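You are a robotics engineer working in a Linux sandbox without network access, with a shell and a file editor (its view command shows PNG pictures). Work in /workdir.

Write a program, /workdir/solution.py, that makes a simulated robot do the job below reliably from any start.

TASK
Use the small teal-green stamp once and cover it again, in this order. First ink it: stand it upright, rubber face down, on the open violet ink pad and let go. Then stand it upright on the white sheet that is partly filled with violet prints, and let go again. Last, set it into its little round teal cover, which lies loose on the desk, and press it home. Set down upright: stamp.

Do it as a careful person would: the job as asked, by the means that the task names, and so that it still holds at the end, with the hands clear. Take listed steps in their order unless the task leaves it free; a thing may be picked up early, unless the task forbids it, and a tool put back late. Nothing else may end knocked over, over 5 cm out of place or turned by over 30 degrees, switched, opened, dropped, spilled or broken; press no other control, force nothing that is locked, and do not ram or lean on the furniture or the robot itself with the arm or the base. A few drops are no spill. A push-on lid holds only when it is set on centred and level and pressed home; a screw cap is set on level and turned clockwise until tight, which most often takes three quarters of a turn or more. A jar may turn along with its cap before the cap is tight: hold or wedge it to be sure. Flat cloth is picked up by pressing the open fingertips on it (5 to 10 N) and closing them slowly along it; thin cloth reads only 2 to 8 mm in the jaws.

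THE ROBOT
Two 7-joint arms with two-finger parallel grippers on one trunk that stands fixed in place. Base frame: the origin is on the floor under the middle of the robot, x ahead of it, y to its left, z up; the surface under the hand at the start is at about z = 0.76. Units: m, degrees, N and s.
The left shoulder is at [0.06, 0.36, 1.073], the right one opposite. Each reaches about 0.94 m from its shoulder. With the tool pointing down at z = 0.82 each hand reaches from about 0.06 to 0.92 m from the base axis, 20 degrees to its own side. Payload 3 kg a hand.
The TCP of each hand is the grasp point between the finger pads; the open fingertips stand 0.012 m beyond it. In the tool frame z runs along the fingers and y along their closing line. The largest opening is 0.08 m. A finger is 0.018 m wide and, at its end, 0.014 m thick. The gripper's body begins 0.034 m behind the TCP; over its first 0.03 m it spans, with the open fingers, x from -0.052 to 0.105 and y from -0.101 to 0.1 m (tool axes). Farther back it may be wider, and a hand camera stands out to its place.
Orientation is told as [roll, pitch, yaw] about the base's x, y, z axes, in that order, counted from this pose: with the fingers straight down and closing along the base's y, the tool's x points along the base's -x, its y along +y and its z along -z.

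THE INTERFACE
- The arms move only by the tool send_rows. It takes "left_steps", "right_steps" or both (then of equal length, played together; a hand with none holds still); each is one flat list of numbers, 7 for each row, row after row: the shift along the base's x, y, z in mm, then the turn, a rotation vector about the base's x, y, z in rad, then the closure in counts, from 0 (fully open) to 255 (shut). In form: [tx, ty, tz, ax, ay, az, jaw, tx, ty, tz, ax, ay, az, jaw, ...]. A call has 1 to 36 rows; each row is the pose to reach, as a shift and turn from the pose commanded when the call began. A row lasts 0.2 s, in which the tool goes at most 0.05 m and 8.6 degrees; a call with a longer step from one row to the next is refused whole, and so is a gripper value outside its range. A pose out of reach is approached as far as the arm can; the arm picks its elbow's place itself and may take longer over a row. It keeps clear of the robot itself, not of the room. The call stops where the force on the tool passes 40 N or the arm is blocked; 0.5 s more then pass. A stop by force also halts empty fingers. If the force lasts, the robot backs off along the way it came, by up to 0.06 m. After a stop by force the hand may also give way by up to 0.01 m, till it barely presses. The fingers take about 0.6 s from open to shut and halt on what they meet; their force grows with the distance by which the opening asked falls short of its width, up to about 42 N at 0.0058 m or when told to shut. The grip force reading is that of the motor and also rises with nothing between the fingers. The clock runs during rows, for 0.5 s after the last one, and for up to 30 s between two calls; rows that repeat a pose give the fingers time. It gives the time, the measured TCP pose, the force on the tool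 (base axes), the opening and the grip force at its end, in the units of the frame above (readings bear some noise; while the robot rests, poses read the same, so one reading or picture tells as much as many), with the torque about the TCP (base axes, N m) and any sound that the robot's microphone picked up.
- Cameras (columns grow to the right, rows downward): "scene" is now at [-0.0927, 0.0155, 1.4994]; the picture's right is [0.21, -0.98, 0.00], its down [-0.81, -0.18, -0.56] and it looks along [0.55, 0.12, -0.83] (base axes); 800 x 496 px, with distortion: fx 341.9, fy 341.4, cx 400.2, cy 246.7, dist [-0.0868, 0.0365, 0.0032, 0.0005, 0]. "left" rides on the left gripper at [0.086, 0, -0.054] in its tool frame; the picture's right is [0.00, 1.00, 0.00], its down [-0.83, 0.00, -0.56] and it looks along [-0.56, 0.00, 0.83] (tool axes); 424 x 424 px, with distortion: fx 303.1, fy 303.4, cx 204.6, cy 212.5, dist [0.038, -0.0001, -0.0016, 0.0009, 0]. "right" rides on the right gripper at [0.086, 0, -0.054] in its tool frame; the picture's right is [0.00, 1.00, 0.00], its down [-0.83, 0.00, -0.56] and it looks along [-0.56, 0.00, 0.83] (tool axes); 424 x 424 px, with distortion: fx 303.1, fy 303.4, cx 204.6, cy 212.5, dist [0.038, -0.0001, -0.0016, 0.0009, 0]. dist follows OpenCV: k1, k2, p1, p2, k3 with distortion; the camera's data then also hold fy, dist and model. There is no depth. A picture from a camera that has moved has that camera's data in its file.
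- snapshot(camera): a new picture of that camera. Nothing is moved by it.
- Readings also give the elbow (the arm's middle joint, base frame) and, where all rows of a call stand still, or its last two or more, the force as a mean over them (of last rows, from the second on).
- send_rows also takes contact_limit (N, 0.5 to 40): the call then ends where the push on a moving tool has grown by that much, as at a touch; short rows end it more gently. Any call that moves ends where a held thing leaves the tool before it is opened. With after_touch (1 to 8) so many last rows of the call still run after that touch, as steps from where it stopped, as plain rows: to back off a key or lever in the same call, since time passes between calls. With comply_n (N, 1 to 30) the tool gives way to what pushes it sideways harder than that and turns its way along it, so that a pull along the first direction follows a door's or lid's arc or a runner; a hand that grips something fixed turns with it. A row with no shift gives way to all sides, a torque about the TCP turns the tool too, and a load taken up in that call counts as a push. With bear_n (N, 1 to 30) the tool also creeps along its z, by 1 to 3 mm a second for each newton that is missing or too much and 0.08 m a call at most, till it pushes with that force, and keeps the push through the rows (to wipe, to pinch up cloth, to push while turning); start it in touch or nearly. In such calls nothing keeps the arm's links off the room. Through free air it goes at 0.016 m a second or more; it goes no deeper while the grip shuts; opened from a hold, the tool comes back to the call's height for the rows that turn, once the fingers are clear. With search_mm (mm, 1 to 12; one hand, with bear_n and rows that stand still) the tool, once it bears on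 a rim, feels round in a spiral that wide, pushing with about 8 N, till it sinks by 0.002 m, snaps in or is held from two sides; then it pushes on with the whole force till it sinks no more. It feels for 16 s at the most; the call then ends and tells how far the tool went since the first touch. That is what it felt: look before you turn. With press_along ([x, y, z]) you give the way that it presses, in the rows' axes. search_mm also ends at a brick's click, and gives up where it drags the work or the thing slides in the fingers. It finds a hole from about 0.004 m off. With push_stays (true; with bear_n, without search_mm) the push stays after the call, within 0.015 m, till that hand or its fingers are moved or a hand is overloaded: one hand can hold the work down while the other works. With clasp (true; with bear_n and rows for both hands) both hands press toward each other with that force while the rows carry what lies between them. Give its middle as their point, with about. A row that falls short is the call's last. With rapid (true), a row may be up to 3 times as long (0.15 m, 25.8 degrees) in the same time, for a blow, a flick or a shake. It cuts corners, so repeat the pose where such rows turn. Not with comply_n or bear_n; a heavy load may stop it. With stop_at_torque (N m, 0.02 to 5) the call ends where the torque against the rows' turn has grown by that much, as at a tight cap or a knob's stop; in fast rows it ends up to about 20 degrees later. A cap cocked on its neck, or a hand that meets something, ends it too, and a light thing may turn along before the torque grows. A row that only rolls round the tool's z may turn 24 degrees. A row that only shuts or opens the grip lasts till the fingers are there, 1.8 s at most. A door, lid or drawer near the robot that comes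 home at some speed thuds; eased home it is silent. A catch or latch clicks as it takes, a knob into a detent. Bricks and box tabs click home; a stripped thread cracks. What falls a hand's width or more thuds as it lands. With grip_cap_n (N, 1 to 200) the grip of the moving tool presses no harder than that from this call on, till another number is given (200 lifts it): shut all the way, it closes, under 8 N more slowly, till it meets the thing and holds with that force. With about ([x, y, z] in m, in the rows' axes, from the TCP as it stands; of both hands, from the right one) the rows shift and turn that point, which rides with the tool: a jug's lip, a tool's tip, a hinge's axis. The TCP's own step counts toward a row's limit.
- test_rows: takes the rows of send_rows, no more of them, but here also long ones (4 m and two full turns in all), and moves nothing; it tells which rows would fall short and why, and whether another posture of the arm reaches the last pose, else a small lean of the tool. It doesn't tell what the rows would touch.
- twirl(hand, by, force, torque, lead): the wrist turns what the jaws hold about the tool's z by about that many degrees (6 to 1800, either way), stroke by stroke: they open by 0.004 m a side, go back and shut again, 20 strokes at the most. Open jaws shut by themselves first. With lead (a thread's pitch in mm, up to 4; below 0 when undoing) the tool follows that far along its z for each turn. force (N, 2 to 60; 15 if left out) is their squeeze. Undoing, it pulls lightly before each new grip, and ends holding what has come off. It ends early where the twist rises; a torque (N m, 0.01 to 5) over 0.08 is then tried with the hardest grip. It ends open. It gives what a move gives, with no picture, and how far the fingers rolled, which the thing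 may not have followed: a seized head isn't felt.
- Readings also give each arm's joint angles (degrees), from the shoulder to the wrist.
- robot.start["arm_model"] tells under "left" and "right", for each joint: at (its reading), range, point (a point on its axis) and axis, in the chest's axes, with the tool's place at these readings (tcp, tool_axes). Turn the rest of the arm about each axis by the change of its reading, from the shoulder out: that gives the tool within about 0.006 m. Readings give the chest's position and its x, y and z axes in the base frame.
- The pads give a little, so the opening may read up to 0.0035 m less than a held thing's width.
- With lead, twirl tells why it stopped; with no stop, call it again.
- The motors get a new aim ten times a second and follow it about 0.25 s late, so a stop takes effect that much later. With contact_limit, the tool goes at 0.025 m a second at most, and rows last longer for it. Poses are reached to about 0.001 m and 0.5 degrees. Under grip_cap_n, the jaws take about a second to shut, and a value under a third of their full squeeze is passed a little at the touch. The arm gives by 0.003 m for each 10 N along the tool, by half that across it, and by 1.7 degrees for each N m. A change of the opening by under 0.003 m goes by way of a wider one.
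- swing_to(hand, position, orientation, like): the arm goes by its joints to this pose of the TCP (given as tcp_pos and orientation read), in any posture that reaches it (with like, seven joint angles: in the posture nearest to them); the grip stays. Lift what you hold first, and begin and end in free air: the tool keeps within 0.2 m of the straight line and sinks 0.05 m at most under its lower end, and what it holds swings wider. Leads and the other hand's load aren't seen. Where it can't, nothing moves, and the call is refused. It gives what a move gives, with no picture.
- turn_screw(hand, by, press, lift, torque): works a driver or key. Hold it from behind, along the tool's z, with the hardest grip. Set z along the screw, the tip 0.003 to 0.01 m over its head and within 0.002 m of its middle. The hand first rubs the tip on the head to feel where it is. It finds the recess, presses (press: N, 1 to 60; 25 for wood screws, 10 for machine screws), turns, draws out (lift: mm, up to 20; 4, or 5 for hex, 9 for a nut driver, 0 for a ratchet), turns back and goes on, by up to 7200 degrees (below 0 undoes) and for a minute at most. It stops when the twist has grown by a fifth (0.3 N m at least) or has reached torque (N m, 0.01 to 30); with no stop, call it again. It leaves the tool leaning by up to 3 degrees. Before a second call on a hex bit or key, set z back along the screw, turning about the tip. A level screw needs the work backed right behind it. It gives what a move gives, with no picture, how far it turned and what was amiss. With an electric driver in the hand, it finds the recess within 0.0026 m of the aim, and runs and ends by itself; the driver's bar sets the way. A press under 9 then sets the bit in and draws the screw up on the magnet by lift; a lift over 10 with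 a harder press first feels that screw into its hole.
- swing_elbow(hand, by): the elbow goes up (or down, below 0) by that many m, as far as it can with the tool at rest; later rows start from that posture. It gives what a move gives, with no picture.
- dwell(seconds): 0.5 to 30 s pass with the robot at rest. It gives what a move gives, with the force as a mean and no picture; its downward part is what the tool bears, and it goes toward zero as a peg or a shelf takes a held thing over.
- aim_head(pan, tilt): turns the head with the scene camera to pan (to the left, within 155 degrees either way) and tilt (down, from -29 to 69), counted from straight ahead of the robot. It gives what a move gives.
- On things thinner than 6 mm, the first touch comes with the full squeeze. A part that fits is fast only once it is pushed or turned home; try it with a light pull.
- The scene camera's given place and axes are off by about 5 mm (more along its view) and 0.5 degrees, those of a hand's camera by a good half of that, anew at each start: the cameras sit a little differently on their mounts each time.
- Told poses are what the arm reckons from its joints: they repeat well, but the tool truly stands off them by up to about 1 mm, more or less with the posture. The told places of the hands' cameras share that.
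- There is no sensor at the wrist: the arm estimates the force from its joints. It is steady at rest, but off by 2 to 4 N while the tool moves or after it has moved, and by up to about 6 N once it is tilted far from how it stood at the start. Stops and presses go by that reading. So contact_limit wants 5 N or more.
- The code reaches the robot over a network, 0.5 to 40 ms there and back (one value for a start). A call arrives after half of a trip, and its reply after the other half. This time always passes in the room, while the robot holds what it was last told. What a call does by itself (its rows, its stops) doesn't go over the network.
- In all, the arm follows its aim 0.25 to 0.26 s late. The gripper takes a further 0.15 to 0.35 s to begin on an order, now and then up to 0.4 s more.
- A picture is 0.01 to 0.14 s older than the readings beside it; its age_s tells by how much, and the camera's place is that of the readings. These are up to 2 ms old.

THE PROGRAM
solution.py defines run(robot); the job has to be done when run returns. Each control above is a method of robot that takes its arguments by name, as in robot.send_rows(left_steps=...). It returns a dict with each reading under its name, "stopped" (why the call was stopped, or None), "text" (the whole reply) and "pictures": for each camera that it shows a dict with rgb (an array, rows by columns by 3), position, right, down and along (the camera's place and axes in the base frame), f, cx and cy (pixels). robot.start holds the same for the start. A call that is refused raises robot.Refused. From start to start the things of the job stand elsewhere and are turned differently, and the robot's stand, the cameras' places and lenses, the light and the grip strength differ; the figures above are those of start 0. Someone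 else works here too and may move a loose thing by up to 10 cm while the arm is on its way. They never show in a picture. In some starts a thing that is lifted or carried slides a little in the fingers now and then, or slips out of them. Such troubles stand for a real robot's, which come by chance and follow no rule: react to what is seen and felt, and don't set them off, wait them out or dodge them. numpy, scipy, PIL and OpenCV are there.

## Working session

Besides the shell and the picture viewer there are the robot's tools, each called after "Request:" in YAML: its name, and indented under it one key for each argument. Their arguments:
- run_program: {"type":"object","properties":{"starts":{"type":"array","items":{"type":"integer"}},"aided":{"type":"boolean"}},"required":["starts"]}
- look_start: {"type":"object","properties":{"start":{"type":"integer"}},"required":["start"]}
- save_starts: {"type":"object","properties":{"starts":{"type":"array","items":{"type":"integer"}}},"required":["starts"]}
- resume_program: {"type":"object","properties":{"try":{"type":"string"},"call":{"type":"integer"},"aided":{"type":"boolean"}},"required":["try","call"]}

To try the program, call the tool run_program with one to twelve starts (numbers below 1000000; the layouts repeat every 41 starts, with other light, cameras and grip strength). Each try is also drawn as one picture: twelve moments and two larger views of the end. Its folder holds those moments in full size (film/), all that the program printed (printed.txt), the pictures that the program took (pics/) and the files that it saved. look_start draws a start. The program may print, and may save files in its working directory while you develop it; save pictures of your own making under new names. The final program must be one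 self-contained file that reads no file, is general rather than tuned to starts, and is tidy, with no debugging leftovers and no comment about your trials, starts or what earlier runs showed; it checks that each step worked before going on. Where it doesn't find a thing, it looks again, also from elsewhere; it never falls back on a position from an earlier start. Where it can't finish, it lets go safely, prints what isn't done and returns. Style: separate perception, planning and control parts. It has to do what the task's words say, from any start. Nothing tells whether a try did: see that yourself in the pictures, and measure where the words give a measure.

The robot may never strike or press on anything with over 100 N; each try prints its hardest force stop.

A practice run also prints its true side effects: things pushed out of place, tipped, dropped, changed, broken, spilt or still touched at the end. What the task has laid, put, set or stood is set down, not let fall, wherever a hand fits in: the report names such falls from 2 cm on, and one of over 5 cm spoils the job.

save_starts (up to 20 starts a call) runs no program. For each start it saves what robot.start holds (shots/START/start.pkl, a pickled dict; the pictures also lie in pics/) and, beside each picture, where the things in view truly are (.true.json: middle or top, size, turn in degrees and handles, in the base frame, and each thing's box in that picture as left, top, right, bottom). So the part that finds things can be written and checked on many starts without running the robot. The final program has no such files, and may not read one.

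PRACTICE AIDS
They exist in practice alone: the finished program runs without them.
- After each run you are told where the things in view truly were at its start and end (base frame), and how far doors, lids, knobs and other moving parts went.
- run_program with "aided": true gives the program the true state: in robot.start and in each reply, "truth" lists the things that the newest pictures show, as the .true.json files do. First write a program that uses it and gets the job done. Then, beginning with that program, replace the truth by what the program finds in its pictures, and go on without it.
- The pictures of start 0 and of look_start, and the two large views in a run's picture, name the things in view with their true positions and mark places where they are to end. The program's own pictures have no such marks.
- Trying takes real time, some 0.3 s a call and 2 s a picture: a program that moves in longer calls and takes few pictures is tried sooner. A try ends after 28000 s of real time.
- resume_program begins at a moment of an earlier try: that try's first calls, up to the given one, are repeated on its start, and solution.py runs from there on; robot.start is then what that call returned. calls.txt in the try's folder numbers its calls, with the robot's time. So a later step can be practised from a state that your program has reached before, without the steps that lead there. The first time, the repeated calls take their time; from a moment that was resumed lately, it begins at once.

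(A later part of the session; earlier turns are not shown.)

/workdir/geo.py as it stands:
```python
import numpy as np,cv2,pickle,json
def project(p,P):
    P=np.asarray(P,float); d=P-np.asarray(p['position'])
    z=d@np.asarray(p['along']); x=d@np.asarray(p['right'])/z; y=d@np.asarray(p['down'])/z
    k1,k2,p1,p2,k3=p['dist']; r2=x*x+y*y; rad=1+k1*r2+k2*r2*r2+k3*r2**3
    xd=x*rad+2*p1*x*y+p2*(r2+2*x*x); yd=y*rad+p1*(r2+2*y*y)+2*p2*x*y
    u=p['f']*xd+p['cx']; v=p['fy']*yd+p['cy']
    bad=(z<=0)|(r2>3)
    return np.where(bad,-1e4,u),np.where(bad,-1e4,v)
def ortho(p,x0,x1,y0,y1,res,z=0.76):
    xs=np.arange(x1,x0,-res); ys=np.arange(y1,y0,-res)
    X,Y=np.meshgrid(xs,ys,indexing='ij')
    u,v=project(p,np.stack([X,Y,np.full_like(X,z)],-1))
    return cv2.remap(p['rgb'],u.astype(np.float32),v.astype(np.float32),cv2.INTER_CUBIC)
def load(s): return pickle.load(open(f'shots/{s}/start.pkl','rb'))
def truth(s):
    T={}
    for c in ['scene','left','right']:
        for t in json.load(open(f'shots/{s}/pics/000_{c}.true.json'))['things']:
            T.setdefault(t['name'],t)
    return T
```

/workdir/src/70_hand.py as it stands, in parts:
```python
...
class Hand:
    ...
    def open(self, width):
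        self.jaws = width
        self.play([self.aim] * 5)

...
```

```bash
cd /workdir && cat src/50_arm.py src/60_plan.py
```

```text
# ----------------------------------------------------------------------------
# Planning: the arm's kinematics and shape
# A pose is [x, y, z, yaw, pitch, roll] of the TCP. The yaw counts whole turns, and a
# positive pitch raises the camera's side of the hand.
# ----------------------------------------------------------------------------
TOOL_DOWN = np.diag([-1.0, 1.0, -1.0])
CAMERA_IN_TOOL = np.array([0.086, 0.0, -0.054])
CAMERA_LEAN = 34.0
LEAST_ELBOW_BEND = 22.0
FULL_OPENING = 0.08
GRASP_OPENING = 0.05


def tool_axes(pose):
    pose = np.asarray(pose, float)
    turn = Rotation.from_euler("ZYX", pose[..., 3:].reshape(-1, 3), degrees=True).as_matrix()
    return turn.reshape(pose.shape[:-1] + (3, 3)) @ TOOL_DOWN


def make_poses(position, yaw, pitch=0.0, roll=0.0):
    position = np.asarray(position, float)
    return np.stack(np.broadcast_arrays(*np.moveaxis(position, -1, 0), yaw, pitch, roll), -1).astype(float)


def shifted(pose, by):
    return pose + make_poses(by, 0.0)


def box_corners(xs, ys, zs):
    return np.array([(x, y, z) for x in xs for y in ys for z in zs])


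def finger_solids(opening, slack=0.0):
    """Convex pieces that enclose the fingers, in the tool frame."""
    solids = []
    for side in (-1, 1):
        inner = opening / 2 - 0.001
        tip = box_corners((-0.010, 0.010), side * (inner + np.array([0, 0.017])), (-0.009, 0.013))
        root = box_corners((-0.012, 0.012), side * (inner + np.array([0.012, 0.030])), (-0.036,))
        knee = box_corners((-0.010, 0.010), side * (inner + np.array([0.004, 0.021])), (-0.008,))
        solids += [tip, np.vstack([root, knee])]
    return [corners + slack * np.sign(corners - corners.mean(0)) for corners in solids]


def with_radius(centres, radius):
    return np.column_stack([centres, np.full(len(centres), radius)])


# Balls (x, y, z, radius) in the tool frame: palm, the box on its back, camera, flange and its plug.
HAND_BALLS = np.vstack([
    with_radius(box_corners((-0.022, 0.0, 0.022), np.linspace(-0.098, 0.098, 9), (-0.038,)), 0.004),
    with_radius(box_corners((-0.012, 0.012), (-0.085, 0.085), (-0.085,)), 0.021),
    with_radius(box_corners((-0.051,), (-0.017, 0.0, 0.017), (-0.043, -0.08)), 0.002),
    with_radius(box_corners((0.093,), (0.0,), (-0.059,)), 0.021),
    with_radius(box_corners((-0.015, 0.015), (-0.075, 0.075), (-0.12,)), 0.025),
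    with_radius(box_corners((0.0,), (0.0,), (-0.125, -0.155, -0.19, -0.22, -0.25)), 0.05)])
# Balls (back from the wrist, toward the trunk, radius) and (along the elbow's axis, radius).
FOREARM_BALLS = np.array([(0, -0.005, 0.052), (0, 0.04, 0.055), (0, 0.085, 0.05), (0.07, 0.09, 0.042),
                          (0.14, 0.06, 0.048), (0.2, 0.02, 0.06), (0.26, 0, 0.06), (0.32, 0, 0.06)])
ELBOW_BALLS = np.array([(-0.06, 0.062), (0.06, 0.062)])


def finger_balls(opening):
    return np.vstack([with_radius(box_corners((0.0,), np.array([-1, 1]) * (opening / 2 + out), (z,)), 0.011)
                      for out, z in ((0.007, 0.003), (0.018, -0.022))])


def cross_matrix(v):
    return np.cross(np.eye(3), v)


class Arm:
    """Kinematics of one arm for many postures at once (rows of joint angles in rad)."""

    def __init__(self, model, chest_position, chest_axes):
        chest = np.array(chest_axes, float).T
        self.zero = np.radians(model["at"])
        self.limits = np.radians(model["range"])
        self.limits[3, 0] = np.radians(LEAST_ELBOW_BEND)
        self.points = np.array(model["point"]) @ chest.T + chest_position
        self.axes = unit(np.array(model["axis"]) @ chest.T)
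        self.tcp = chest @ model["tcp"] + chest_position
        self.tool = Rotation.from_matrix(chest @ np.array(model["tool_axes"]).T).as_matrix()
        self.shoulder = self.points[0]
        self.side = np.sign(self.shoulder[1])
        self.forearm_sign = np.sign(self.axes[4] @ (self.points[4] - self.points[3]))
        self.flange_depth = (self.tcp - self.points[5]) @ self.tool[:, 2]
        flange = self.tcp - self.flange_depth * self.tool[:, 2]
        self.span = np.linalg.norm(np.diff([*self.points[[1, 3, 5]], flange], axis=0), axis=1).sum()
        self.crosses = [(cross_matrix(axis), cross_matrix(axis) @ cross_matrix(axis)) for axis in self.axes]

    def forward(self, q):
        """TCP, tool axes, and a point on each joint's axis with that axis."""
        turn, shift = np.tile(np.eye(3), (len(q), 1, 1)), np.zeros((len(q), 3))
        points, axes = [], []
        for point, axis, (once, twice), angle in zip(self.points, self.axes, self.crosses, (q - self.zero).T):
            points.append(turn @ point + shift)
            axes.append(turn @ axis)
            angle = angle[:, None, None]
            turn = turn @ (np.eye(3) + np.sin(angle) * once + (1 - np.cos(angle)) * twice)
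            shift = points[-1] - turn @ point
        return turn @ self.tcp + shift, turn @ self.tool, np.stack(points, 1), np.stack(axes, 1)

    def follow(self, q, poses, steps=2):
        """The nearest postures that give the poses, as the robot picks them, with their frames and misses."""
        wanted = tool_axes(poses)
        for step in range(steps + 1):
            frames = tcp, tool, points, axes = self.forward(q)
            twist = 0.5 * np.cross(tool, wanted, axis=1).sum(2)
            miss = np.hstack([poses[:, :3] - tcp, twist])
            if step == steps:
                return q, frames, np.linalg.norm(miss[:, :3], axis=1) + 0.1 * np.linalg.norm(twist, axis=1)
            jacobian = np.concatenate([np.cross(axes, tcp[:, None] - points), axes], 2)
            normal = jacobian.transpose(0, 2, 1) @ jacobian + 2e-5 * np.eye(6)
            change = (jacobian @ np.linalg.solve(normal, miss[..., None]))[..., 0]
            q = np.clip(q + np.clip(change, -0.4, 0.4), *self.limits.T)

    def may_reach(self, poses):
        """False for poses that are plainly too far away."""
        flange = poses[:, :3] - self.flange_depth * tool_axes(poses)[:, :, 2]
        return np.linalg.norm(flange - self.shoulder, axis=1) < self.span

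    def slack(self, q):
        """How many degrees each posture is from the nearest end of a joint's range."""
        return np.degrees(np.minimum(q - self.limits[:, 0], self.limits[:, 1] - q).min(1))

    def balls(self, frames, tip_balls):
        """Centres and radii of balls that enclose the arm; those of tip_balls come first."""
        tcp, tool, points, axes = frames
        own = np.vstack([tip_balls, HAND_BALLS])
        back, inward = -self.forearm_sign * axes[:, None, 4], -self.side * axes[:, None, 5]
        centres = [tcp[:, None] + own[:, :3] @ tool.transpose(0, 2, 1),
                   points[:, None, 4] + FOREARM_BALLS[:, :1] * back + FOREARM_BALLS[:, 1:2] * inward,
                   points[:, None, 3] + ELBOW_BALLS[:, :1] * axes[:, None, 3]]
        return np.concatenate(centres, 1), np.concatenate([own[:, -1], FOREARM_BALLS[:, -1], ELBOW_BALLS[:, -1]])


# ----------------------------------------------------------------------------
# Planning: clear paths
# A path is an array of poses, joined by straight lines.
# ----------------------------------------------------------------------------
LOW_THINGS = 0.013          # anything flat may lie anywhere on the desk, up to this height
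WALL_DOUBT = 0.012
AMPLE_MARGIN = 0.04
UNREACHED = -9.0
CRUISE_HEIGHT = 0.10
HOVER = 0.055
GRASP_HEIGHT = 0.030
CARRY_HEIGHTS = (0.026, 0.062)
YAWS = np.arange(-270.0, 271.0, 15.0)
GRASP_PITCHES = (0.0, 18.0, -18.0, -25.0, 32.0, 44.0)


class Obstacles:
    """The desk with its walls, and a map of the heights of the tall things on it."""

    def __init__(self, desk, patch=None, heights=None):
        self.desk = desk
        self.patch = patch or Patch.covering(desk.corners(SURVEY_WIDTH), 0.004)
        self.heights = np.zeros((self.patch.rows, self.patch.cols)) if heights is None else heights
        if self.heights.any():
            cells, nearest = ndimage.distance_transform_edt(self.heights == 0, return_indices=True)
            self.distance, self.top = cells * self.patch.cell, DESK_Z + self.heights[tuple(nearest)]
        else:
            self.distance, self.top = np.ones_like(self.heights), self.heights

    def changed(self, place, radius, height):
        """The same with another height inside a circle."""
        inside = np.linalg.norm(self.patch.places()[..., :2] - place[:2], axis=-1) < radius
        return Obstacles(self.desk, self.patch, np.where(inside, height, self.heights))

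    def to_tall_things(self, points):
        row, col = (np.clip(np.round(i).astype(int), 0, n - 1)
                    for i, n in zip(self.patch.index(points), self.heights.shape))
        return np.hypot(self.distance[row, col], np.maximum(points[..., 2] - self.top[row, col], 0))

    def margin(self, centres, radii, tips):
        """Free room around sets of balls. The first few, the tips, may come down to the desk."""
        walls = self.desk.room(centres) - radii - WALL_DOUBT
        things = 2.5 * (self.to_tall_things(centres) - radii)
        floor = 3.0 * (centres[..., 2] - radii - DESK_Z - LOW_THINGS)[:, tips:]
        return np.minimum(np.minimum(walls, things).min(1), floor.min(1))


def leg_lengths(paths):
    """How long each straight piece takes, in full-speed rows."""
    legs = np.diff(paths, axis=-2)
    return np.maximum(np.linalg.norm(legs[..., :3], axis=-1) / 0.04, np.linalg.norm(legs[..., 3:], axis=-1) / 8.0)


def as_paths(*poses):
    return np.stack(np.broadcast_arrays(*poses), -2)


def placed(poses, position):
    return np.concatenate([np.broadcast_to(position, poses[..., :3].shape), poses[..., 3:]], -1)


def raised(poses, z):
    return shifted(poses, np.maximum(z - poses[..., 2:3], 0) * UP)


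def risk(margin):
    return np.where(margin > 0, 60 * (1 - np.minimum(margin / AMPLE_MARGIN, 1)) ** 2, np.inf)


def all_turns(pitches):
    """Every yaw with every pitch, as poses at the origin."""
    return make_poses(np.zeros(3), YAWS[:, None], np.asarray(pitches)).reshape(-1, 6)


@dataclass(frozen=True)
class Carry:
    """How to bring the upright stamp from one place to another."""
    approach: np.ndarray        # path that ends over the grasp
    transfer: np.ndarray        # path of the lifted stamp
    cost: float


class Planner:
    """Chooses paths for one arm, as it stands, by following them with a model of the arm."""

    def __init__(self, arm, joints, pose, opening, obstacles):
        self.arm, self.joints, self.pose, self.obstacles = arm, joints, pose, obstacles
        self.fingers = finger_balls(opening)

    def margins(self, q, frames, tips, obstacles):
        room = obstacles.margin(*self.arm.balls(frames, tips), len(tips))
        return np.minimum(room, AMPLE_MARGIN * (self.arm.slack(q) - 1) / 12)

    def trace(self, q, paths, tips, obstacles):
        """The postures at the ends of paths, and the margins on the way and at the ends.

        A path that begins in a tight spot is judged by how much tighter it gets.
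        """
        q = np.broadcast_to(q, (len(paths), 7)).copy()
        last = self.margins(q, self.arm.forward(q), tips, obstacles)
        credit, least = np.maximum(0.004 - last, 0), np.full(len(q), AMPLE_MARGIN)
        live = np.ones(len(q), bool)
        for begin, end, length in zip(paths[:, :-1].swapaxes(0, 1), paths[:, 1:].swapaxes(0, 1), leg_lengths(paths).T):
            count = np.ceil(1.4 * length)
            for step in range(1, int(count.max(initial=0)) + 1):
                on = np.flatnonzero(live & (step <= count))
                if len(on):
                    poses = begin[on] + (step / count[on])[:, None] * (end - begin)[on]
                    q[on], frames, miss = self.arm.follow(q[on], poses)
                    live[on] = miss < 0.002
                    last[on] = self.margins(q[on], frames, tips, obstacles)
                    least[on] = np.minimum(least[on], last[on] + credit[on])
        return q, np.where(live, least, UNREACHED), np.where(live, last, UNREACHED)

    def ways(self, goals):
        """Paths to the goals: straight over the top, then with the turn made early, late or at roomy places."""
        desk = self.obstacles.desk
        start = np.broadcast_to(self.pose, goals.shape)
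        first, last = raised(start, DESK_Z + CRUISE_HEIGHT), raised(goals, DESK_Z + CRUISE_HEIGHT)
        ahead, left = desk.local(self.pose[:3])
        aside = min(left, desk.wall - 0.3)
        beside, inner, behind, outer = (desk.place(a, b, max(first[0, 2], DESK_Z + height)) for a, b, height in (
            (ahead, aside, 0.2), (desk.near + 0.1, aside, 0.2),
            (desk.near - 0.12, left, 0.34), (desk.near - 0.09, aside, 0.34)))
        middles = [(first, last), (placed(goals, first[:, :3]), last), (first, placed(start, last[:, :3])),
                   (placed(start, beside), placed(goals, beside)), (placed(start, inner), placed(goals, inner)),
                   (placed(goals, inner), last), (placed(start, inner), last),
                   (placed(start, behind), placed(start, outer))]
        return np.array([as_paths(start, first, *middle, last, goals) for middle in middles])

    def reach(self, goals):
        """For each goal the best path, the posture at its end and its cost."""
        ways = self.ways(goals)
        length = leg_lengths(ways).sum(-1)
        q, cost = np.zeros(length.shape + (7,)), np.full(length.shape, np.inf)
        q[0], least, last = self.trace(self.joints, ways[0], self.fingers, self.obstacles)
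        cost[0] = length[0] + risk(least)
        hopeful = length + np.where(last == UNREACHED, 0, risk(last)) < cost[0] - 2
        hopeful[0] = False
        hopeful &= self.arm.may_reach(goals)
        q[hopeful], least, _ = self.trace(self.joints, ways[hopeful], self.fingers, self.obstacles)
        cost[hopeful] = length[hopeful] + risk(least)
        best = np.argmin(cost, 0), np.arange(len(goals))
        return ways[best], q[best], cost[best]

    def route(self, goals, dislike=0.0):
        """The path to the best of some goals, or None."""
        paths, _, cost = self.reach(goals)
        cost = cost + dislike
        return paths[np.argmin(cost)] if np.isfinite(cost).any() else None

    def route_to_view(self, point, distance, lean=10.0, turn=0.0):
        """A path to a pose whose camera sees the point from that distance, or None.

        It looks about lean degrees off the vertical, and turn degrees off the way from the shoulder.
        """
        yaw = bearing(point - self.arm.shoulder) + turn
        leans, offs = (a.ravel() for a in np.meshgrid(lean + np.arange(0, 37, 12), np.arange(-105, 106, 15)))
        turns = make_poses(np.zeros(3), yaw + offs, CAMERA_LEAN - leans)
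        along = np.array([-np.sin(np.radians(CAMERA_LEAN)), 0, np.cos(np.radians(CAMERA_LEAN))])
        goals = shifted(turns, point - tool_axes(turns) @ (CAMERA_IN_TOOL + distance * along))
        return self.route(goals, 0.6 * (leans - lean) + 0.3 * np.abs(offs))

    def route_to_rest(self, outward):
        """A path to a high pose in front of the shoulder, as nearly that far to the arm's own side as it can be."""
        offs = np.arange(0.0, 0.36, 0.07)
        places = self.arm.shoulder + [0.36, 0, 0.03] + np.outer(self.arm.side * (outward - offs), [0, 1, 0])
        return self.route(make_poses(places, 0.0), 150 * offs)

    def stances(self, foot, turns, around):
        """Approach paths, postures and costs of holding a stamp that stands at foot."""
        grasps = shifted(turns, foot + GRASP_HEIGHT * UP)
        hovers = shifted(grasps, HOVER * UP)
        paths, q, cost = self.reach(hovers)
        on = np.isfinite(cost)
        q[on], least, _ = self.trace(q[on], as_paths(hovers, grasps)[on], finger_balls(GRASP_OPENING), around)
        cost[on] += risk(least)
        return paths, q, cost

    def transfers(self, q, grasps, ends, around):
        """For each pair of grasp and end pose the best way between them, and its cost.

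        The stamp stays low and over the desk where it can, so that little comes of a slip.
        """
        sideways = np.cross(UP, unit(ends[0, :3] - grasps[0, :3] + 1e-6))
        detours = np.array([(share, turned, aside) for share in (0.3, 0.7) for turned in (share, 0.0, 1.0)
                            for aside in (0.0, -0.05, 0.05, -0.1, 0.1, -0.16, 0.16)])
        pair = np.repeat(np.arange(len(grasps)), len(detours))
        share, turned, aside = np.tile(detours, (len(grasps), 1)).T[..., None]
        first, change = grasps[pair], (ends - grasps)[pair]
        middles = placed(first + turned * change, (first + share * change)[:, :3] + aside * sideways)
        tips = np.vstack([finger_balls(0.02), held_stamp_balls(grasps[0])])
        for height in CARRY_HEIGHTS:
            lifted = raised(as_paths(grasps[pair], middles, ends[pair]), DESK_Z + height + GRASP_HEIGHT)
            paths = np.concatenate([grasps[pair, None], lifted, ends[pair, None]], 1)
            _, least, _ = self.trace(q[pair], paths, tips, around)
            cost = leg_lengths(paths).sum(1) + risk(least) + 40 * ~around.desk.holds(middles[:, :3], 0.05)
            if np.isfinite(cost).any():
                break
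        best = np.argmin(cost.reshape(len(grasps), -1), 1) + len(detours) * np.arange(len(grasps))
        return lifted[best], cost[best] + 1000 * (height - CARRY_HEIGHTS[0])

    def carry(self, foot, goal, around):
        """The best way to bring the stamp from foot to goal, or None. Around leaves the stamp out."""
        best = None
        for pitch in GRASP_PITCHES:
            dislike = 0.5 * abs(pitch)
            if best and best.cost - leg_lengths(best.approach).sum() - leg_lengths(best.transfer).sum() < dislike:
                break
            turns = all_turns([pitch])
            approaches, q, pick_cost = self.stances(foot, turns, around)
            if not np.isfinite(pick_cost).any():
                continue
            ways, _, place_cost = self.stances(goal, turns, around)
            place_cost = place_cost - leg_lengths(ways).sum(1)
            guess = pick_cost[:, None] + place_cost + np.abs(YAWS[:, None] - YAWS) / 8.0
            pick, place = np.unravel_index(np.argsort(guess, None)[:min(12, np.isfinite(guess).sum())], guess.shape)
            if len(pick):
                grasps, ends = (shifted(turns[i], p + GRASP_HEIGHT * UP) for i, p in ((pick, foot), (place, goal)))
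                transfers, cost = self.transfers(q[pick], grasps, ends, around)
                cost = cost + pick_cost[pick] + place_cost[place] + dislike
                i = np.argmin(cost)
                if cost[i] < (best.cost if best else np.inf):
                    best = Carry(approaches[pick[i]], transfers[i], cost[i])
        return best


def held_stamp_balls(grasp):
    return with_radius(np.outer([-0.022, -0.008], UP @ tool_axes(grasp)), 0.013)
```

```bash
cd /workdir && cat src/70_hand.py e2.py harness.py build.sh dev.py
```

```text
# ----------------------------------------------------------------------------
# Control: the robot's calls
# ----------------------------------------------------------------------------
ROWS_A_CALL = 20
SETTLING_ROWS = 3
GRIP_FORCE = 25.0
TOUCH_FORCE = 6.0
CREEP = 0.025               # the pace at which a row is a millimetre long


class Body:
    """The robot with its latest readings."""

    def __init__(self, robot):
        self.robot, self.readings = robot, robot.start

    def act(self, control, **arguments):
        try:
            self.readings = getattr(self.robot, control)(**arguments)
        except self.robot.Refused as refusal:
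            raise Trouble(f"the robot refused a move ({refusal})") from refusal
        return self.readings

    def picture(self, camera):
        return View.of(self.robot.snapshot(camera=camera)["pictures"][camera])

    def heard(self, *sounds):
        lines = self.readings["text"].splitlines()
        return any(line.startswith("heard") and sound in line for line in lines for sound in sounds)


class Hand:
    """One arm with its gripper and camera."""

    def __init__(self, body, name):
        start = body.robot.start
        self.body, self.name = body, name
        self.arm = Arm(start["arm_model"][name], start["chest position"], start["chest axes"])
        self.aim = np.zeros(6)
        self.aim = self.pose
        self.jaws = FULL_OPENING
        told, tool = View.of(start["pictures"][name]), tool_axes(self.pose)
        self.camera_place, self.camera_axes = (told.position - self.pose[:3]) @ tool, tool.T @ told.axes
        self.correction = None

    def reading(self, what):
        return self.body.readings[f"{self.name}_{what}"]

    @property
    def pose(self):
        """The measured pose, with as many whole turns of yaw as the aim has."""
        roll, pitch, yaw = self.reading("orientation")
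        return make_poses(self.reading("tcp_pos"), yaw + 360 * round((self.aim[3] - yaw) / 360), pitch, roll)

    def planner(self, obstacles):
        return Planner(self.arm, np.radians(self.reading("joint angles")), self.aim, self.reading("opening"), obstacles)

    def dress(self, view):
        """A picture of this hand's camera, placed by the measured pose and with the fingers blanked."""
        tcp, tool = self.pose[:3], tool_axes(self.pose)
        view = replace(view, position=tcp + tool @ self.camera_place, axes=tool @ self.camera_axes)
        if self.correction is not None:
            view = view.corrected(self.correction)
        slack = 0.004 if self.correction is None else 0.0
        return view.without([tcp + corners @ tool.T for corners in finger_solids(self.reading("opening"), slack)])

    def look(self):
        return self.dress(self.body.picture(self.name))

    def play(self, poses, **options):
        """Sends poses as rows. Tells why they were cut short, or None."""
        counts = float(np.clip(255 * (1 - self.jaws / FULL_OPENING), 0, 255))
        for first in range(0, len(poses), ROWS_A_CALL):
            part = np.array(poses[first:first + ROWS_A_CALL])
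            turns = Rotation.from_matrix(tool_axes(part) @ tool_axes(self.aim).T).as_rotvec()
            rows = np.column_stack([1000 * (part[:, :3] - self.aim[:3]), turns, np.full(len(part), counts)])
            stopped = self.body.act("send_rows", **{f"{self.name}_steps": rows.ravel().tolist()}, **options)["stopped"]
            self.aim = part[-1]
            if stopped:
                self.aim = self.pose
                return stopped
        return None

    def move(self, path, pace=1.0, settle=SETTLING_ROWS, **options):
        """Follows a path, halting briefly at its corners. Tells why it was cut short, or None."""
        poses, last = [], self.aim
        for goal in np.reshape(path, (-1, 6)):
            count = int(np.ceil(leg_lengths(np.array([last, goal]))[0] / pace - 1e-3))
            if count:
                poses += [*np.linspace(last, goal, count + 1)[1:], goal]
            last = goal
        return self.play(poses + [last] * settle, **options)

    def travel(self, path, pace=1.0):
        """Follows a path through free air, and makes sure of having got there."""
        if path is None:
            raise Trouble(f"the {self.name} arm has no clear way")
        stopped = self.move(path, pace)
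        if stopped:
            raise Trouble(f"the {self.name} arm was {stopped}")
        if np.linalg.norm((self.pose - self.aim)[:3]) > 0.004:
            self.aim = self.pose
            raise Trouble(f"the {self.name} arm fell short")

    def open(self, width):
        self.jaws = width
        self.play([self.aim] * 5)

    def grip(self):
        """Shuts the jaws gently and tells the width of what they hold."""
        self.jaws = 0.0
        self.play([self.aim] * 7, grip_cap_n=GRIP_FORCE)
        return self.reading("opening")

    def touch_down(self, depth):
        """Creeps down until it feels something; False if there was nothing within that depth."""
        return bool(self.move(shifted(self.aim, -depth * UP), CREEP, settle=0, contact_limit=TOUCH_FORCE))

    def raise_elbow(self):
        self.body.act("swing_elbow", hand=self.name, by=0.2)
        self.aim = self.pose


def run(robot):
    body=Body(robot); L,R=Hand(body,'left'),Hand(body,'right')
    views=[View.of(robot.start['pictures']['scene'])]+[h.dress(View.of(robot.start['pictures'][h.name])) for h in (L,R)]
    desk=find_desk(views); ob=Obstacles(desk); print(desk)
    R.travel(R.planner(ob).route_to_rest(0.14))
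    L.travel(L.planner(ob).route_to_rest(-0.14)); print(L.reading('joint angles')); L.raise_elbow(); print(L.reading('joint angles'),body.readings['text'].split('\n')[0])
    def go(path):
        P=L.planner(ob); q=P.trace(P.joints,path[None],P.fingers,ob)[0][0]
        L.travel(path); print(path[-1].round(3),(np.degrees(q)-L.reading('joint angles')).round(1)); L.look()
    for k in range(5):
        go(L.planner(ob).route_to_view(desk.place(desk.near+0.25,desk.wall-0.18-0.11*k),0.42))
    body.picture('scene')
    c=np.array(robot.truth['half stamped sheet']['centre'])
    for dist,lean,turn in ((0.26,10,-45),(0.15,34,-45),(0.15,34,45),(0.26,22,45)):
        go(L.planner(ob).route_to_view(c,dist,lean,turn))
    for n in ('violet ink pad','cover of the teal stamp','teal smile stamp'):
        if n in robot.truth:
            p=L.planner(ob).route_to_view(np.array(robot.truth[n]['centre']),0.2,22)
            if p is not None: go(p)


# ---- practice only ----
import pickle as _pickle, time as _time, traceback as _traceback
class _Recorder:
    def __init__(s, robot):
        s._r = robot; s.start = robot.start; s.Refused = robot.Refused; s.log = [('start', {}, s._strip(robot.start))]
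        s.truth = {}; s._note(robot.start)
    def _strip(s, reply):
        r = dict(reply); r['pictures'] = {c: {k: v for k, v in p.items() if k != 'rgb'} for c, p in reply.get('pictures', {}).items()}
        return r
    def _note(s, reply):
        t = reply.get('truth') or []
        for x in (t['things'] if isinstance(t, dict) else t): s.truth[x['name']] = x
    def __getattr__(s, name):
        f = getattr(s._r, name)
        def call(**k):
            r = f(**k); s.log.append((name, k, s._strip(r))); s._note(r)
            extra = [x for x in r['text'].split('\n') if x.startswith(('heard', 'stopped')) or 'reach' in x]
            if extra: print('   [%d %s] %s' % (len(s.log) - 1, name, ' | '.join(x[:110] for x in extra)))
            return r
        return call
_run = run
def run(robot):
    rec = _Recorder(robot); t = _time.process_time()
    try: _run(rec)
    except Exception: print(_traceback.format_exc())
    finally:
        print('calls', len(rec.log), 'pictures', sum(n == 'snapshot' for n, _, _ in rec.log), 'cpu %.1f' % (_time.process_time() - t))
        _pickle.dump(rec.log, open('log.pkl', 'wb'))
#!/bin/bash
cd /workdir
if [ "$1" = final ]; then cat src/*.py > solution.py
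elif [ -n "$1" ]; then cat src/*.py $1 harness.py > solution.py
else cat src/*.py harness.py > solution.py; fi
python3 -m py_compile solution.py && wc -l solution.py
import glob,pickle,json,numpy as np,cv2
src=''.join(open(f).read() for f in sorted(glob.glob('/workdir/src/*.py')))
exec(compile(src,'sol','exec'))
from geo import load,truth
def true_desk(T):
    c=np.array(T['half stamped sheet']['own_corners']); turn=bearing(c[3]-c[0])-7.0
    m=c.mean(0); a=m@heading(turn); l=m@heading(turn+90)
    return turn,a-0.623+0.44,a-0.623+1.0,l+0.591
np.set_printoptions(precision=3,suppress=True,linewidth=200)
import os
def runlog(d):
    log=pickle.load(open(d+'/log.pkl','rb'))
    fs=sorted(glob.glob(d+'/pics/*.png'),key=lambda f:int(os.path.basename(f).split('_')[0]))
    rest=[f for f in fs if not os.path.basename(f).startswith('000_')]
    for c,p in log[0][2]['pictures'].items(): p['rgb']=cv2.imread(f'{d}/pics/000_{c}.png')[...,::-1].copy()
    for n,k,r in log[1:]:
        for c,p in r['pictures'].items():
            f=rest.pop(0); assert c in f,(f,c); p['rgb']=cv2.imread(f)[...,::-1].copy(); p['file']=f
    return log
class Fake:
    class Refused(Exception): pass
    def __init__(s,start): s.start=start
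def things(r):
    t=r.get('truth') or []
    return {x['name']:x for x in (t['things'] if isinstance(t,dict) else t)}
def shots(d,corr=None):
    """[(camera, view, truth, readings, file)] for each snapshot."""
    log=runlog(d); body=Body(Fake(log[0][2])); H={n:Hand(body,n) for n in ('left','right')}; T=things(log[0][2]); out=[]
    for n,c in (corr or {}).items(): H[n].correction=c
    for n,k,r in log[1:]:
        T={**T,**things(r)}
        if n=='snapshot':
            c=k['camera']; v=View.of(r['pictures'][c])
            out.append((c,H[c].dress(v) if c in H else v,T,body.readings,r['pictures'][c]['file']))
        elif 'left_tcp_pos' in r: body.readings=r
    return out
def save(name,im): cv2.imwrite('/workdir/v/'+name+'.png',np.clip(im,0,255).astype(np.uint8)[...,::-1] if im.ndim==3 else np.clip(im,0,255).astype(np.uint8))
def tile(ims,cols):
    ims=list(ims); h=max(i.shape[0] for i in ims); w=max(i.shape[1] for i in ims)
    ims=[np.pad(i,((0,h-i.shape[0]),(0,w-i.shape[1]),(0,0))) for i in ims]
    while len(ims)%cols: ims.append(np.zeros_like(ims[0]))
    return np.vstack([np.hstack(ims[i:i+cols]) for i in range(0,len(ims),cols)])
ST,CO,PA,SH='teal smile stamp','cover of the teal stamp','violet ink pad','half stamped sheet'
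def calibrated(d):
    S=[s for s in shots(d) if s[0]=='left']; c=np.array(S[5][2][SH]['centre'])
    x=calibrate([s[1] for s in S[3:9]],c)
    return shots(d,{'left':x})
def draw(view,pieces,size=240,half=None):
    p=pieces[0]; c=view.project(p.middle); half=half or int(0.034*303/np.linalg.norm(p.middle-view.position)); k=size/(2*half)
    M=np.array([[-k,0,size/2+k*c[0]],[0,-k,size/2+k*c[1]]])
    im=view.rgb*1.4; im[~view.clear]*=[1,.6,.6]
    im=cv2.warpAffine(im,M,(size,size),flags=cv2.INTER_CUBIC)
    for p,col in zip(pieces,[(255,255,0),(255,0,255),(255,255,255)]):
        pts,n=outline(view,p)
        for u in view.project(p.foot+pts@p.frame)@M[:,:2].T+M[:,2]: cv2.circle(im,(int(round(u[0])),int(round(u[1]))),0,col,-1)
    return im
def label(im,t):
    for i,l in enumerate(t.split('\n')): cv2.putText(im,l,(2,11+12*i),0,.38,(255,255,255))
    return im
```

```bash
cd /workdir && ls runs runs/007_start1 runs/007_start1/pics | head -100; cat runs/007_start1/printed.txt | tail -50; cat sheet.py; cat tab.py; cat t4.py; nproc
```

```text
runs:
004_start1
005_start1
006_start15
007_start1
008_start2
009_start2
010_start0
010_start17
010_start26
010_start3

runs/007_start1:
calls.txt
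film
film.png
pics
printed.txt
solution.py

runs/007_start1/pics:
000_left.json
000_left.png
000_right.json
000_right.png
000_scene.json
000_scene.png
004_left.json
004_left.png
007_left.json
007_left.png
011_left.json
011_left.png
014_left.json
014_left.png
017_left.json
017_left.png
020_left.json
020_left.png
022_left.json
022_left.png
025_left.json
025_left.png
027_left.json
027_left.png
030_left.json
030_left.png
033_left.json
033_left.png
035_left.json
035_left.png
037_left.json
037_left.png
041_left.json
041_left.png
043_left.json
043_left.png
045_left.json
045_left.png
049_left.json
049_left.png
051_left.json
051_left.png
053_left.json
053_left.png
056_left.json
056_left.png
059_left.json
059_left.png
061_left.json
061_left.png
063_left.json
063_left.png
067_left.json
067_left.png
072_left.json
072_left.png
down t 7.4 [0.6301, 0.1693, 0.7898] [0.1, 0.2, 0.0] F [0.4, 0.8, 1.2] T [-0.19, -0.02, -0.04] open 0.0389 0.1 stop  []
grip t 9.3 [0.63, 0.1694, 0.7898] [0.1, 0.2, 0.0] F [-0.1, 0.4, 1.4] T [-0.09, -0.09, -0.08] open 0.0187 20.2 stop  []
lift t 10.4 [0.6298, 0.1695, 0.8149] [0.1, 0.2, 0.0] F [1.0, 1.2, -1.4] T [-0.11, 0.17, -0.23] open 0.0187 20.3 stop  []
([0.63, 0.17, 0.805], 1, [0.785, 0.825])
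OFF (2, 0) ([0.687, 0.094, 0.786], 1, [0.766, 0.806]) ([0.685, 0.094, 0.763], 0, [0.76, 0.766])
down t 15.7 [0.6867, 0.094, 0.7969] [0.1, 0.1, 0.0] F [0.8, 0.8, 0.3] T [-0.1, 0.11, -0.05] open 0.0176 20.3 stop  []
([0.687, 0.094, 0.783], 1, [0.763, 0.803]) ([0.687, 0.094, 0.763], 0, [0.76, 0.766])
after ([0.686, 0.094, 0.801], 1, [0.781, 0.821]) ([0.687, 0.094, 0.763], 0, [0.76, 0.766])
OFF (0, 3) ([0.687, 0.097, 0.787], 1, [0.766, 0.807]) ([0.687, 0.094, 0.763], 0, [0.76, 0.766])
down t 20.2 [0.6871, 0.0974, 0.7996] [0.1, 0.1, 0.0] F [-0.2, -0.4, 1.4] T [0.05, 0.01, -0.19] open 0.0176 20.5 stop stopped in row 7 (left hand): the force on the tool changed  []
([0.687, 0.097, 0.786], 1, [0.765, 0.806]) ([0.687, 0.094, 0.763], 2, [0.76, 0.767])
after ([0.687, 0.097, 0.8], 1, [0.78, 0.82]) ([0.687, 0.095, 0.763], 0, [0.76, 0.766])
OFF (-3, 0) ([0.684, 0.095, 0.786], 1, [0.766, 0.806]) ([0.688, 0.094, 0.763], 1, [0.76, 0.766])
down t 24.5 [0.6843, 0.094, 0.7994] [0.1, 0.1, 0.0] F [-0.5, -0.5, 0.8] T [0.09, 0.06, -0.05] open 0.0176 20.5 stop stopped in row 6 (left hand): the force on the tool changed  []
([0.684, 0.094, 0.786], 1, [0.765, 0.806]) ([0.688, 0.094, 0.763], 2, [0.76, 0.766])
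after ([0.683, 0.096, 0.8], 1, [0.78, 0.82]) ([0.687, 0.095, 0.763], 0, [0.76, 0.766])
OFF (3, -2.5) ([0.69, 0.093, 0.786], 1, [0.766, 0.806]) ([0.687, 0.095, 0.763], 2, [0.76, 0.767])
down t 29.2 [0.6893, 0.0932, 0.7958] [0.1, 0.1, 0.0] F [0.1, -0.3, 0.3] T [0.1, -0.12, -0.02] open 0.0176 20.0 stop  ['heard: snap']
([0.689, 0.094, 0.782], 1, [0.762, 0.802]) ([0.689, 0.094, 0.763], 1, [0.76, 0.767])
after ([0.689, 0.093, 0.8], 1, [0.78, 0.82]) ([0.689, 0.094, 0.781], 1, [0.778, 0.784])
OFF (0, -5) ([0.689, 0.09, 0.785], 1, [0.765, 0.805]) ([0.689, 0.09, 0.766], 1, [0.763, 0.77])
down t 33.5 [0.6885, 0.0897, 0.7968] [0.1, 0.1, 0.0] F [0.6, 1.1, 0.2] T [-0.12, 0.08, -0.13] open 0.0176 20.9 stop  []
([0.689, 0.09, 0.783], 1, [0.763, 0.803]) ([0.689, 0.09, 0.764], 1, [0.761, 0.768])
after ([0.688, 0.09, 0.801], 1, [0.78, 0.821]) ([0.688, 0.09, 0.782], 1, [0.778, 0.785])
OFF (6, 0) ([0.694, 0.091, 0.786], 1, [0.766, 0.806]) ([0.694, 0.091, 0.767], 1, [0.764, 0.77])
down t 38.1 [0.6936, 0.0909, 0.796] [0.1, 0.1, 0.0] F [0.5, -1.2, 1.1] T [0.25, 0.1, -0.07] open 0.0176 20.5 stop  []
([0.694, 0.091, 0.782], 1, [0.762, 0.802]) ([0.694, 0.091, 0.763], 1, [0.76, 0.766])
after ([0.693, 0.091, 0.8], 1, [0.78, 0.82]) ([0.693, 0.091, 0.781], 1, [0.778, 0.784])
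([0.599, 0.004, 0.8], 1, [0.78, 0.82])
pad t 43.7 [0.599, 0.0033, 0.808] [0.1, 0.1, 0.0] F [0.6, -0.7, 0.7] T [0.11, 0.11, -0.19] open 0.0176 20.1 stop stopped in row 11 (left hand): the force on the tool changed []
([0.599, 0.003, 0.794], 1, [0.774, 0.814])
bear t 45.2 [0.599, 0.003, 0.8075] [-0.1, -0.1, 0.0] F [-0.2, 0.0, 9.0] T [-0.15, 0.11, -0.09] open 0.0176 20.4 stop  []
([0.599, 0.003, 0.794], 1, [0.774, 0.814])
bear t 46.7 [0.6, 0.0026, 0.8074] [-0.1, -0.2, 0.0] F [-0.2, 0.1, 14.5] T [0.0, 0.12, -0.08] open 0.0174 20.1 stop  []
([0.6, 0.003, 0.794], 1, [0.773, 0.814])
open t 48.6 [0.5999, 0.0026, 0.8069] [-0.1, -0.2, 0.0] F [-0.7, -0.1, -1.3] T [-0.08, 0.0, -0.16] open 0.0396 0.0 stop  []
([0.6, 0.003, 0.794], 0, [0.774, 0.814])
([0.6, 0.003, 0.794], 0, [0.774, 0.814])
import sys,cv2,glob,numpy as np,os
def sheet(files,out,cols=4,size=400,crop=None):
    ims=[]
    for f in files:
        im=cv2.imread(f)
        if 'scene' not in f: im=im[::-1,::-1]
        if crop: im=im[crop[1]:crop[3],crop[0]:crop[2]]
        im=cv2.resize(im,(size,size),interpolation=cv2.INTER_CUBIC); cv2.putText(im,os.path.basename(f)[:-4],(3,15),0,.5,(0,255,255)); ims.append(im)
    while len(ims)%cols: ims.append(np.zeros_like(ims[0]))
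    cv2.imwrite(out,np.vstack([np.hstack(ims[i:i+cols]) for i in range(0,len(ims),cols)]))
if __name__=='__main__':
    fs=sorted(glob.glob(sys.argv[1]+'/pics/*.png'))[3:]
    sheet(fs,'v/a.png',5,320)
import pickle,json,os
import numpy as np
for s in range(60):
    if not os.path.exists(f'shots/{s}'): continue
    d=pickle.load(open(f'shots/{s}/start.pkl','rb'))
    T={}
    for c in ['scene','left','right']:
        for t in json.load(open(f'shots/{s}/pics/000_{c}.true.json'))['things']:
            T.setdefault(t['name'],t)
    def f(n):
        if n not in T: return 'none'
        t=T[n]; return '%.3f %6.3f %.3f y%4d t%s'%(*t['centre'],t.get('yaw',0),t.get('tilt',''))
    print(s,'|',f('teal smile stamp'),'|',f('cover of the teal stamp'),'|',f('violet ink pad'),'|',f('half stamped sheet')[:18],'|',f('pink wink stamp')[:12],'|',f('cream heart stamp')[:12],'|',f('lid of the violet ink pad')[:12],len(T))
for s in range(60):
    d=pickle.load(open(f'shots/{s}/start.pkl','rb'))
    print(s,d['left_tcp_pos'],d['left_orientation'],d['right_tcp_pos'],d['right_orientation'],d['head pan, tilt'],d['chest position'],d['pictures']['scene']['position'])
from dev import *
import time,sys
def setup(s,hand='left'):
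    d=load(s); T=truth(s)
    t,n,f,w=true_desk(T); desk=Desk(t,n,f,w)
    ob=Obstacles(desk)
    m=np.array(T['half stamped sheet']['centre'])
    for a,l in ((0.015,0.126),(0.048,0.132)): ob=ob.changed(m+a*heading(t)+l*heading(t+90),0.016,0.045)
    arm=Arm(d['arm_model'][hand],d['chest position'],d['chest axes'])
    o=d[hand+'_orientation']
    return d,T,desk,ob,arm,np.radians(d[hand+'_joint angles']),np.array([*d[hand+'_tcp_pos'],o[2],o[1],o[0]])
def go(P,path,tips=None):
    q,least,_=P.trace(P.joints,path[None],P.fingers,P.obstacles)
    P.joints,P.pose=q[0],path[-1]; return least[0]
np.set_printoptions(precision=3,suppress=True,linewidth=200)
if __name__=='__main__':
  for s in map(int,sys.argv[1:]):
    d,T,desk,ob,arm,q,pose=setup(s)
    foot=lambda n:np.array([*T[n]['centre'][:2],T[n].get('foot_top_z',[.76,.76])[1 if 'pad' in n else 0]])
    st=foot('teal smile stamp')
    P=Planner(arm,q,pose,0.08,ob.changed(st,0.014,0.04)); t0=time.time(); out=''
    for k in range(5):
        r=P.route_to_view(desk.place(desk.near+0.25,desk.wall-0.18-0.11*k),0.42)
        out+=' none' if r is None else ' (%d %d %d)'%(r[-1,3],r[-1,4],1000*go(P,r))
    print(s,out,'%.1fs'%(time.time()-t0),end=' ')
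    for n in ('violet ink pad','half stamped sheet','cover of the teal stamp'):
        t0=time.time(); P.obstacles=ob.changed(st,0.014,st[2]-.72)
        c=P.carry(st,foot(n),ob)
        if c is None: print('| NONE',end=' '); continue
        m=go(P,c.approach); P.obstacles=ob; P.fingers=finger_balls(0.02); m2=go(P,np.vstack([P.pose[None],c.transfer,shifted(c.transfer[-1],0.03*UP)[None]])); P.fingers=finger_balls(0.05)
        print('| p%d y%d>%d z%.2f m%d %d c%d %.1fs'%(c.transfer[0,4],c.transfer[0,3],c.transfer[-1,3],c.transfer[0,2],m*1000,m2*1000,c.cost,time.time()-t0),end=' ')
        st=foot(n)
    print()
2
```

View /workdir/start0/pics/000_scene.png

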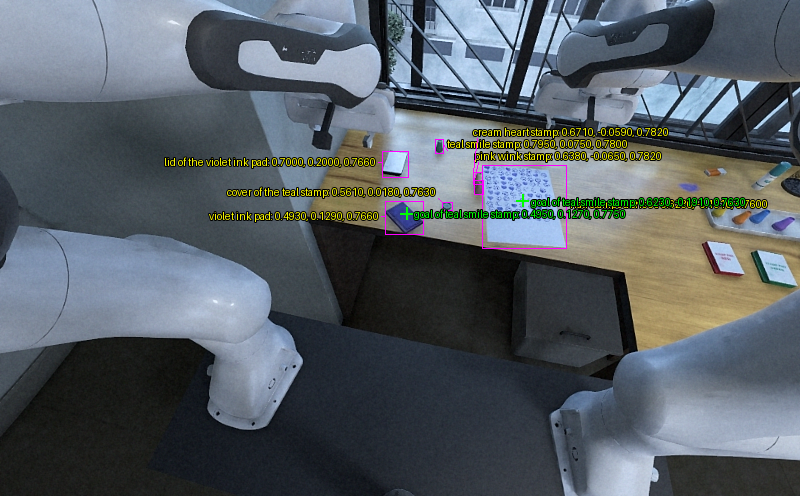

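```bash
cd /workdir && python3 -c "
import json
d=json.load(open('shots/0/pics/000_scene.true.json'))
for k,v in d.items():
    if k!='things': print(k,v)
for t in d['things']: print(t)
"; cat runs/010_start0/printed.txt; cat runs/010_start0/calls.txt | head -50; cat t8.py
```

```text
time_s 0.0
{'name': 'teal smile stamp', 'centre': [0.795, 0.075, 0.78], 'size': [0.026, 0.025, 0.04], 'yaw': -137.0, 'tilt': 0, 'foot_top_z': [0.76, 0.8], 'box': [435, 139, 443, 153]}
{'name': 'violet ink pad', 'centre': [0.493, 0.129, 0.766], 'size': [0.064, 0.095, 0.012], 'yaw': -41.0, 'tilt': 0, 'foot_top_z': [0.76, 0.772], 'box': [385, 201, 423, 234]}
{'name': 'half stamped sheet', 'centre': [0.623, -0.191, 0.76], 'corners': [[0.784, -0.277, 0.76], [0.758, -0.069, 0.761], [0.463, -0.105, 0.76], [0.489, -0.314, 0.76]], 'top_z': 0.761, 'own_corners': [[0.463, -0.105, 0.76], [0.489, -0.314, 0.76], [0.784, -0.277, 0.76], [0.758, -0.069, 0.761]], 'lies_open': 1.0, 'box': [482, 165, 566, 248]}
{'name': 'cover of the teal stamp', 'centre': [0.561, 0.018, 0.763], 'size': [0.026, 0.026, 0.006], 'yaw': 39.0, 'tilt': 0, 'foot_top_z': [0.76, 0.766], 'box': [442, 202, 452, 210]}
{'name': 'pink wink stamp', 'centre': [0.638, -0.065, 0.782], 'size': [0.026, 0.025, 0.04], 'yaw': -50.0, 'tilt': 0, 'foot_top_z': [0.762, 0.802], 'box': [474, 180, 483, 194]}
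{'name': 'cream heart stamp', 'centre': [0.671, -0.059, 0.782], 'size': [0.026, 0.025, 0.04], 'yaw': -100.0, 'tilt': 0, 'foot_top_z': [0.762, 0.802], 'box': [473, 172, 482, 184]}
{'name': 'cover of the pink stamp', 'centre': [0.638, -0.065, 0.763], 'size': [0.026, 0.026, 0.006], 'yaw': -50.0, 'tilt': 0, 'foot_top_z': [0.76, 0.766]}
{'name': 'cover of the cream stamp', 'centre': [0.671, -0.059, 0.763], 'size': [0.026, 0.026, 0.006], 'yaw': -100.0, 'tilt': 0, 'foot_top_z': [0.76, 0.766]}
{'name': 'lid of the violet ink pad', 'centre': [0.7, 0.2, 0.766], 'size': [0.06, 0.099, 0.012], 'yaw': -90.0, 'tilt': 0, 'foot_top_z': [0.76, 0.772], 'box': [382, 151, 408, 177]}
Desk(turn=-0.5, near=np.float64(0.44101607177104496), far=np.float64(1.006998605109862), wall=np.float64(0.4026869007961629))
[9.5, -30.7, 10.4, 143.6, 5.8, 66.7, 16.2]
   [3 swing_elbow] left hand out of reach, approached as far as the arm can: row 1
[9.5, -30.7, 10.4, 143.6, 5.8, 66.7, 16.2] time: 5.7
[  0.677   0.22    1.089 -12.769  24.      0.   ] [ 0.1  0.3  0.  -0.6 -0.1  0.7  0. ]
[  0.677   0.113   1.089 -21.851  24.      0.   ] [-0.1  0.3  0.2 -0.4 -0.3  0.3  0. ]
[  0.618   0.039   1.079 -29.939  12.      0.   ] [-0.1 -0.1  0.1  0.3 -0.1 -0.2  0.1]
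[  0.623  -0.063   1.079 -36.92   12.      0.   ] [-0.   0.1  0.2 -0.4 -0.2  0.4 -0.1]
[  0.58   -0.122   1.054 -42.842   0.      0.   ] [ 0.1  0.1  0.1  0.  -0.1 -0.1  0.3]
[  0.623  -0.166   0.93  -89.386  12.      0.   ] [-0.2 -0.2  0.5  0.5 -0.4 -0.1  0.1]
[  0.623  -0.193   0.83  -89.386   0.      0.   ] [-0.4  0.1  0.7 -0.1 -0.5  0.2  0.2]
[ 0.625 -0.191  0.83   0.614  0.     0.   ] [-0.5 -0.1  0.8  0.2 -0.8 -0.1  0.3]
[ 0.598 -0.191  0.93   0.614 12.     0.   ] [-0.1 -0.5  0.2  1.  -0.2 -0.5  0.2]
[  0.491   0.13    0.881 -28.087  12.      0.   ] [ 2.8  0.  -2.9 -0.1  0.9  0.1 -0.8]
[ 5.5900e-01  1.9000e-02  8.7800e-01 -3.4324e+01  1.2000e+01  0.0000e+00] [ 0.   0.   0.  -0.1 -0.3  0.2  0.1]
[  0.771   0.084   0.892 -21.199   0.      0.   ] [-0.1 -0.   0.1  0.1 -0.1  0.1  0.2]
calls 29 pictures 13 cpu 1.1
1 3.3 s send_rows
2 4.8 s send_rows
3 5.7 s swing_elbow
4 8.5 s send_rows
5 8.5 s snapshot
6 10.5 s send_rows
7 10.5 s snapshot
8 12.6 s send_rows
9 12.6 s snapshot
10 14.6 s send_rows
11 14.6 s snapshot
12 16.4 s send_rows
13 16.4 s snapshot
14 16.4 s snapshot
15 19.2 s send_rows
16 19.2 s snapshot
17 21.4 s send_rows
18 21.5 s snapshot
19 26.1 s send_rows
20 26.1 s snapshot
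21 28.4 s send_rows
22 28.4 s snapshot
23 32.6 s send_rows
24 32.6 s snapshot
25 34.8 s send_rows
26 34.9 s snapshot
27 37.4 s send_rows
28 37.5 s snapshot
from dev import *
import time,sys
ims=[];maps=[]
for d in sys.argv[1:]:
    S=[s for s in calibrated(d) if s[0]=='left']; T=S[0][2]
    for s in S[1:5]: T={**s[2],**T}
    V=[s[1] for s in S[:5]]; desk=find_desk(V); print(d)
    P=Patch.covering(desk.corners(0.9),0.004); t=time.time(); H=tall_things(V,desk,P)
    lab,n=ndimage.label(grown(H>0,2))
    for i in range(1,n+1): m=(lab==i)&(H>0); print('   tall',P.places()[m].mean(0)[:2],m.sum(),H[m].max().round(3),np.median(H[m]).round(3))
    t=time.time(); pad=find_pad(V,Patch.covering(desk.corners(0.9),0.002)); print('   pad',((pad.centre-T[PA]['centre'])*1000)[:2].round(1),(pad.turn-T[PA]['yaw'])%180,'%.1fs'%(time.time()-t))
    t=time.time(); sh,mid,spot=find_sheet(V,Patch.covering(desk.corners(0.9),0.003)); print('   sheet',((sh.centre-T[SH]['centre'])*1000)[:2].round(1),sh.turn,mid-sh.centre,spot-sh.centre,'%.1fs'%(time.time()-t),[on_sheet(s[1],spot) for s in S])
    t=time.time()
    for i,s in enumerate(S):
        for p,lead in find_pieces(s[1],desk):
            n=CO if p.shape is COVER else ST
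            print('     ',i,n[:5],((p.foot-[*T[n]['centre'][:2],.76])*1000).round(1),'tilt %d sup %.2f lead %.2f'%(p.tilt,p.support,lead))
    print(time.time()-t)
```

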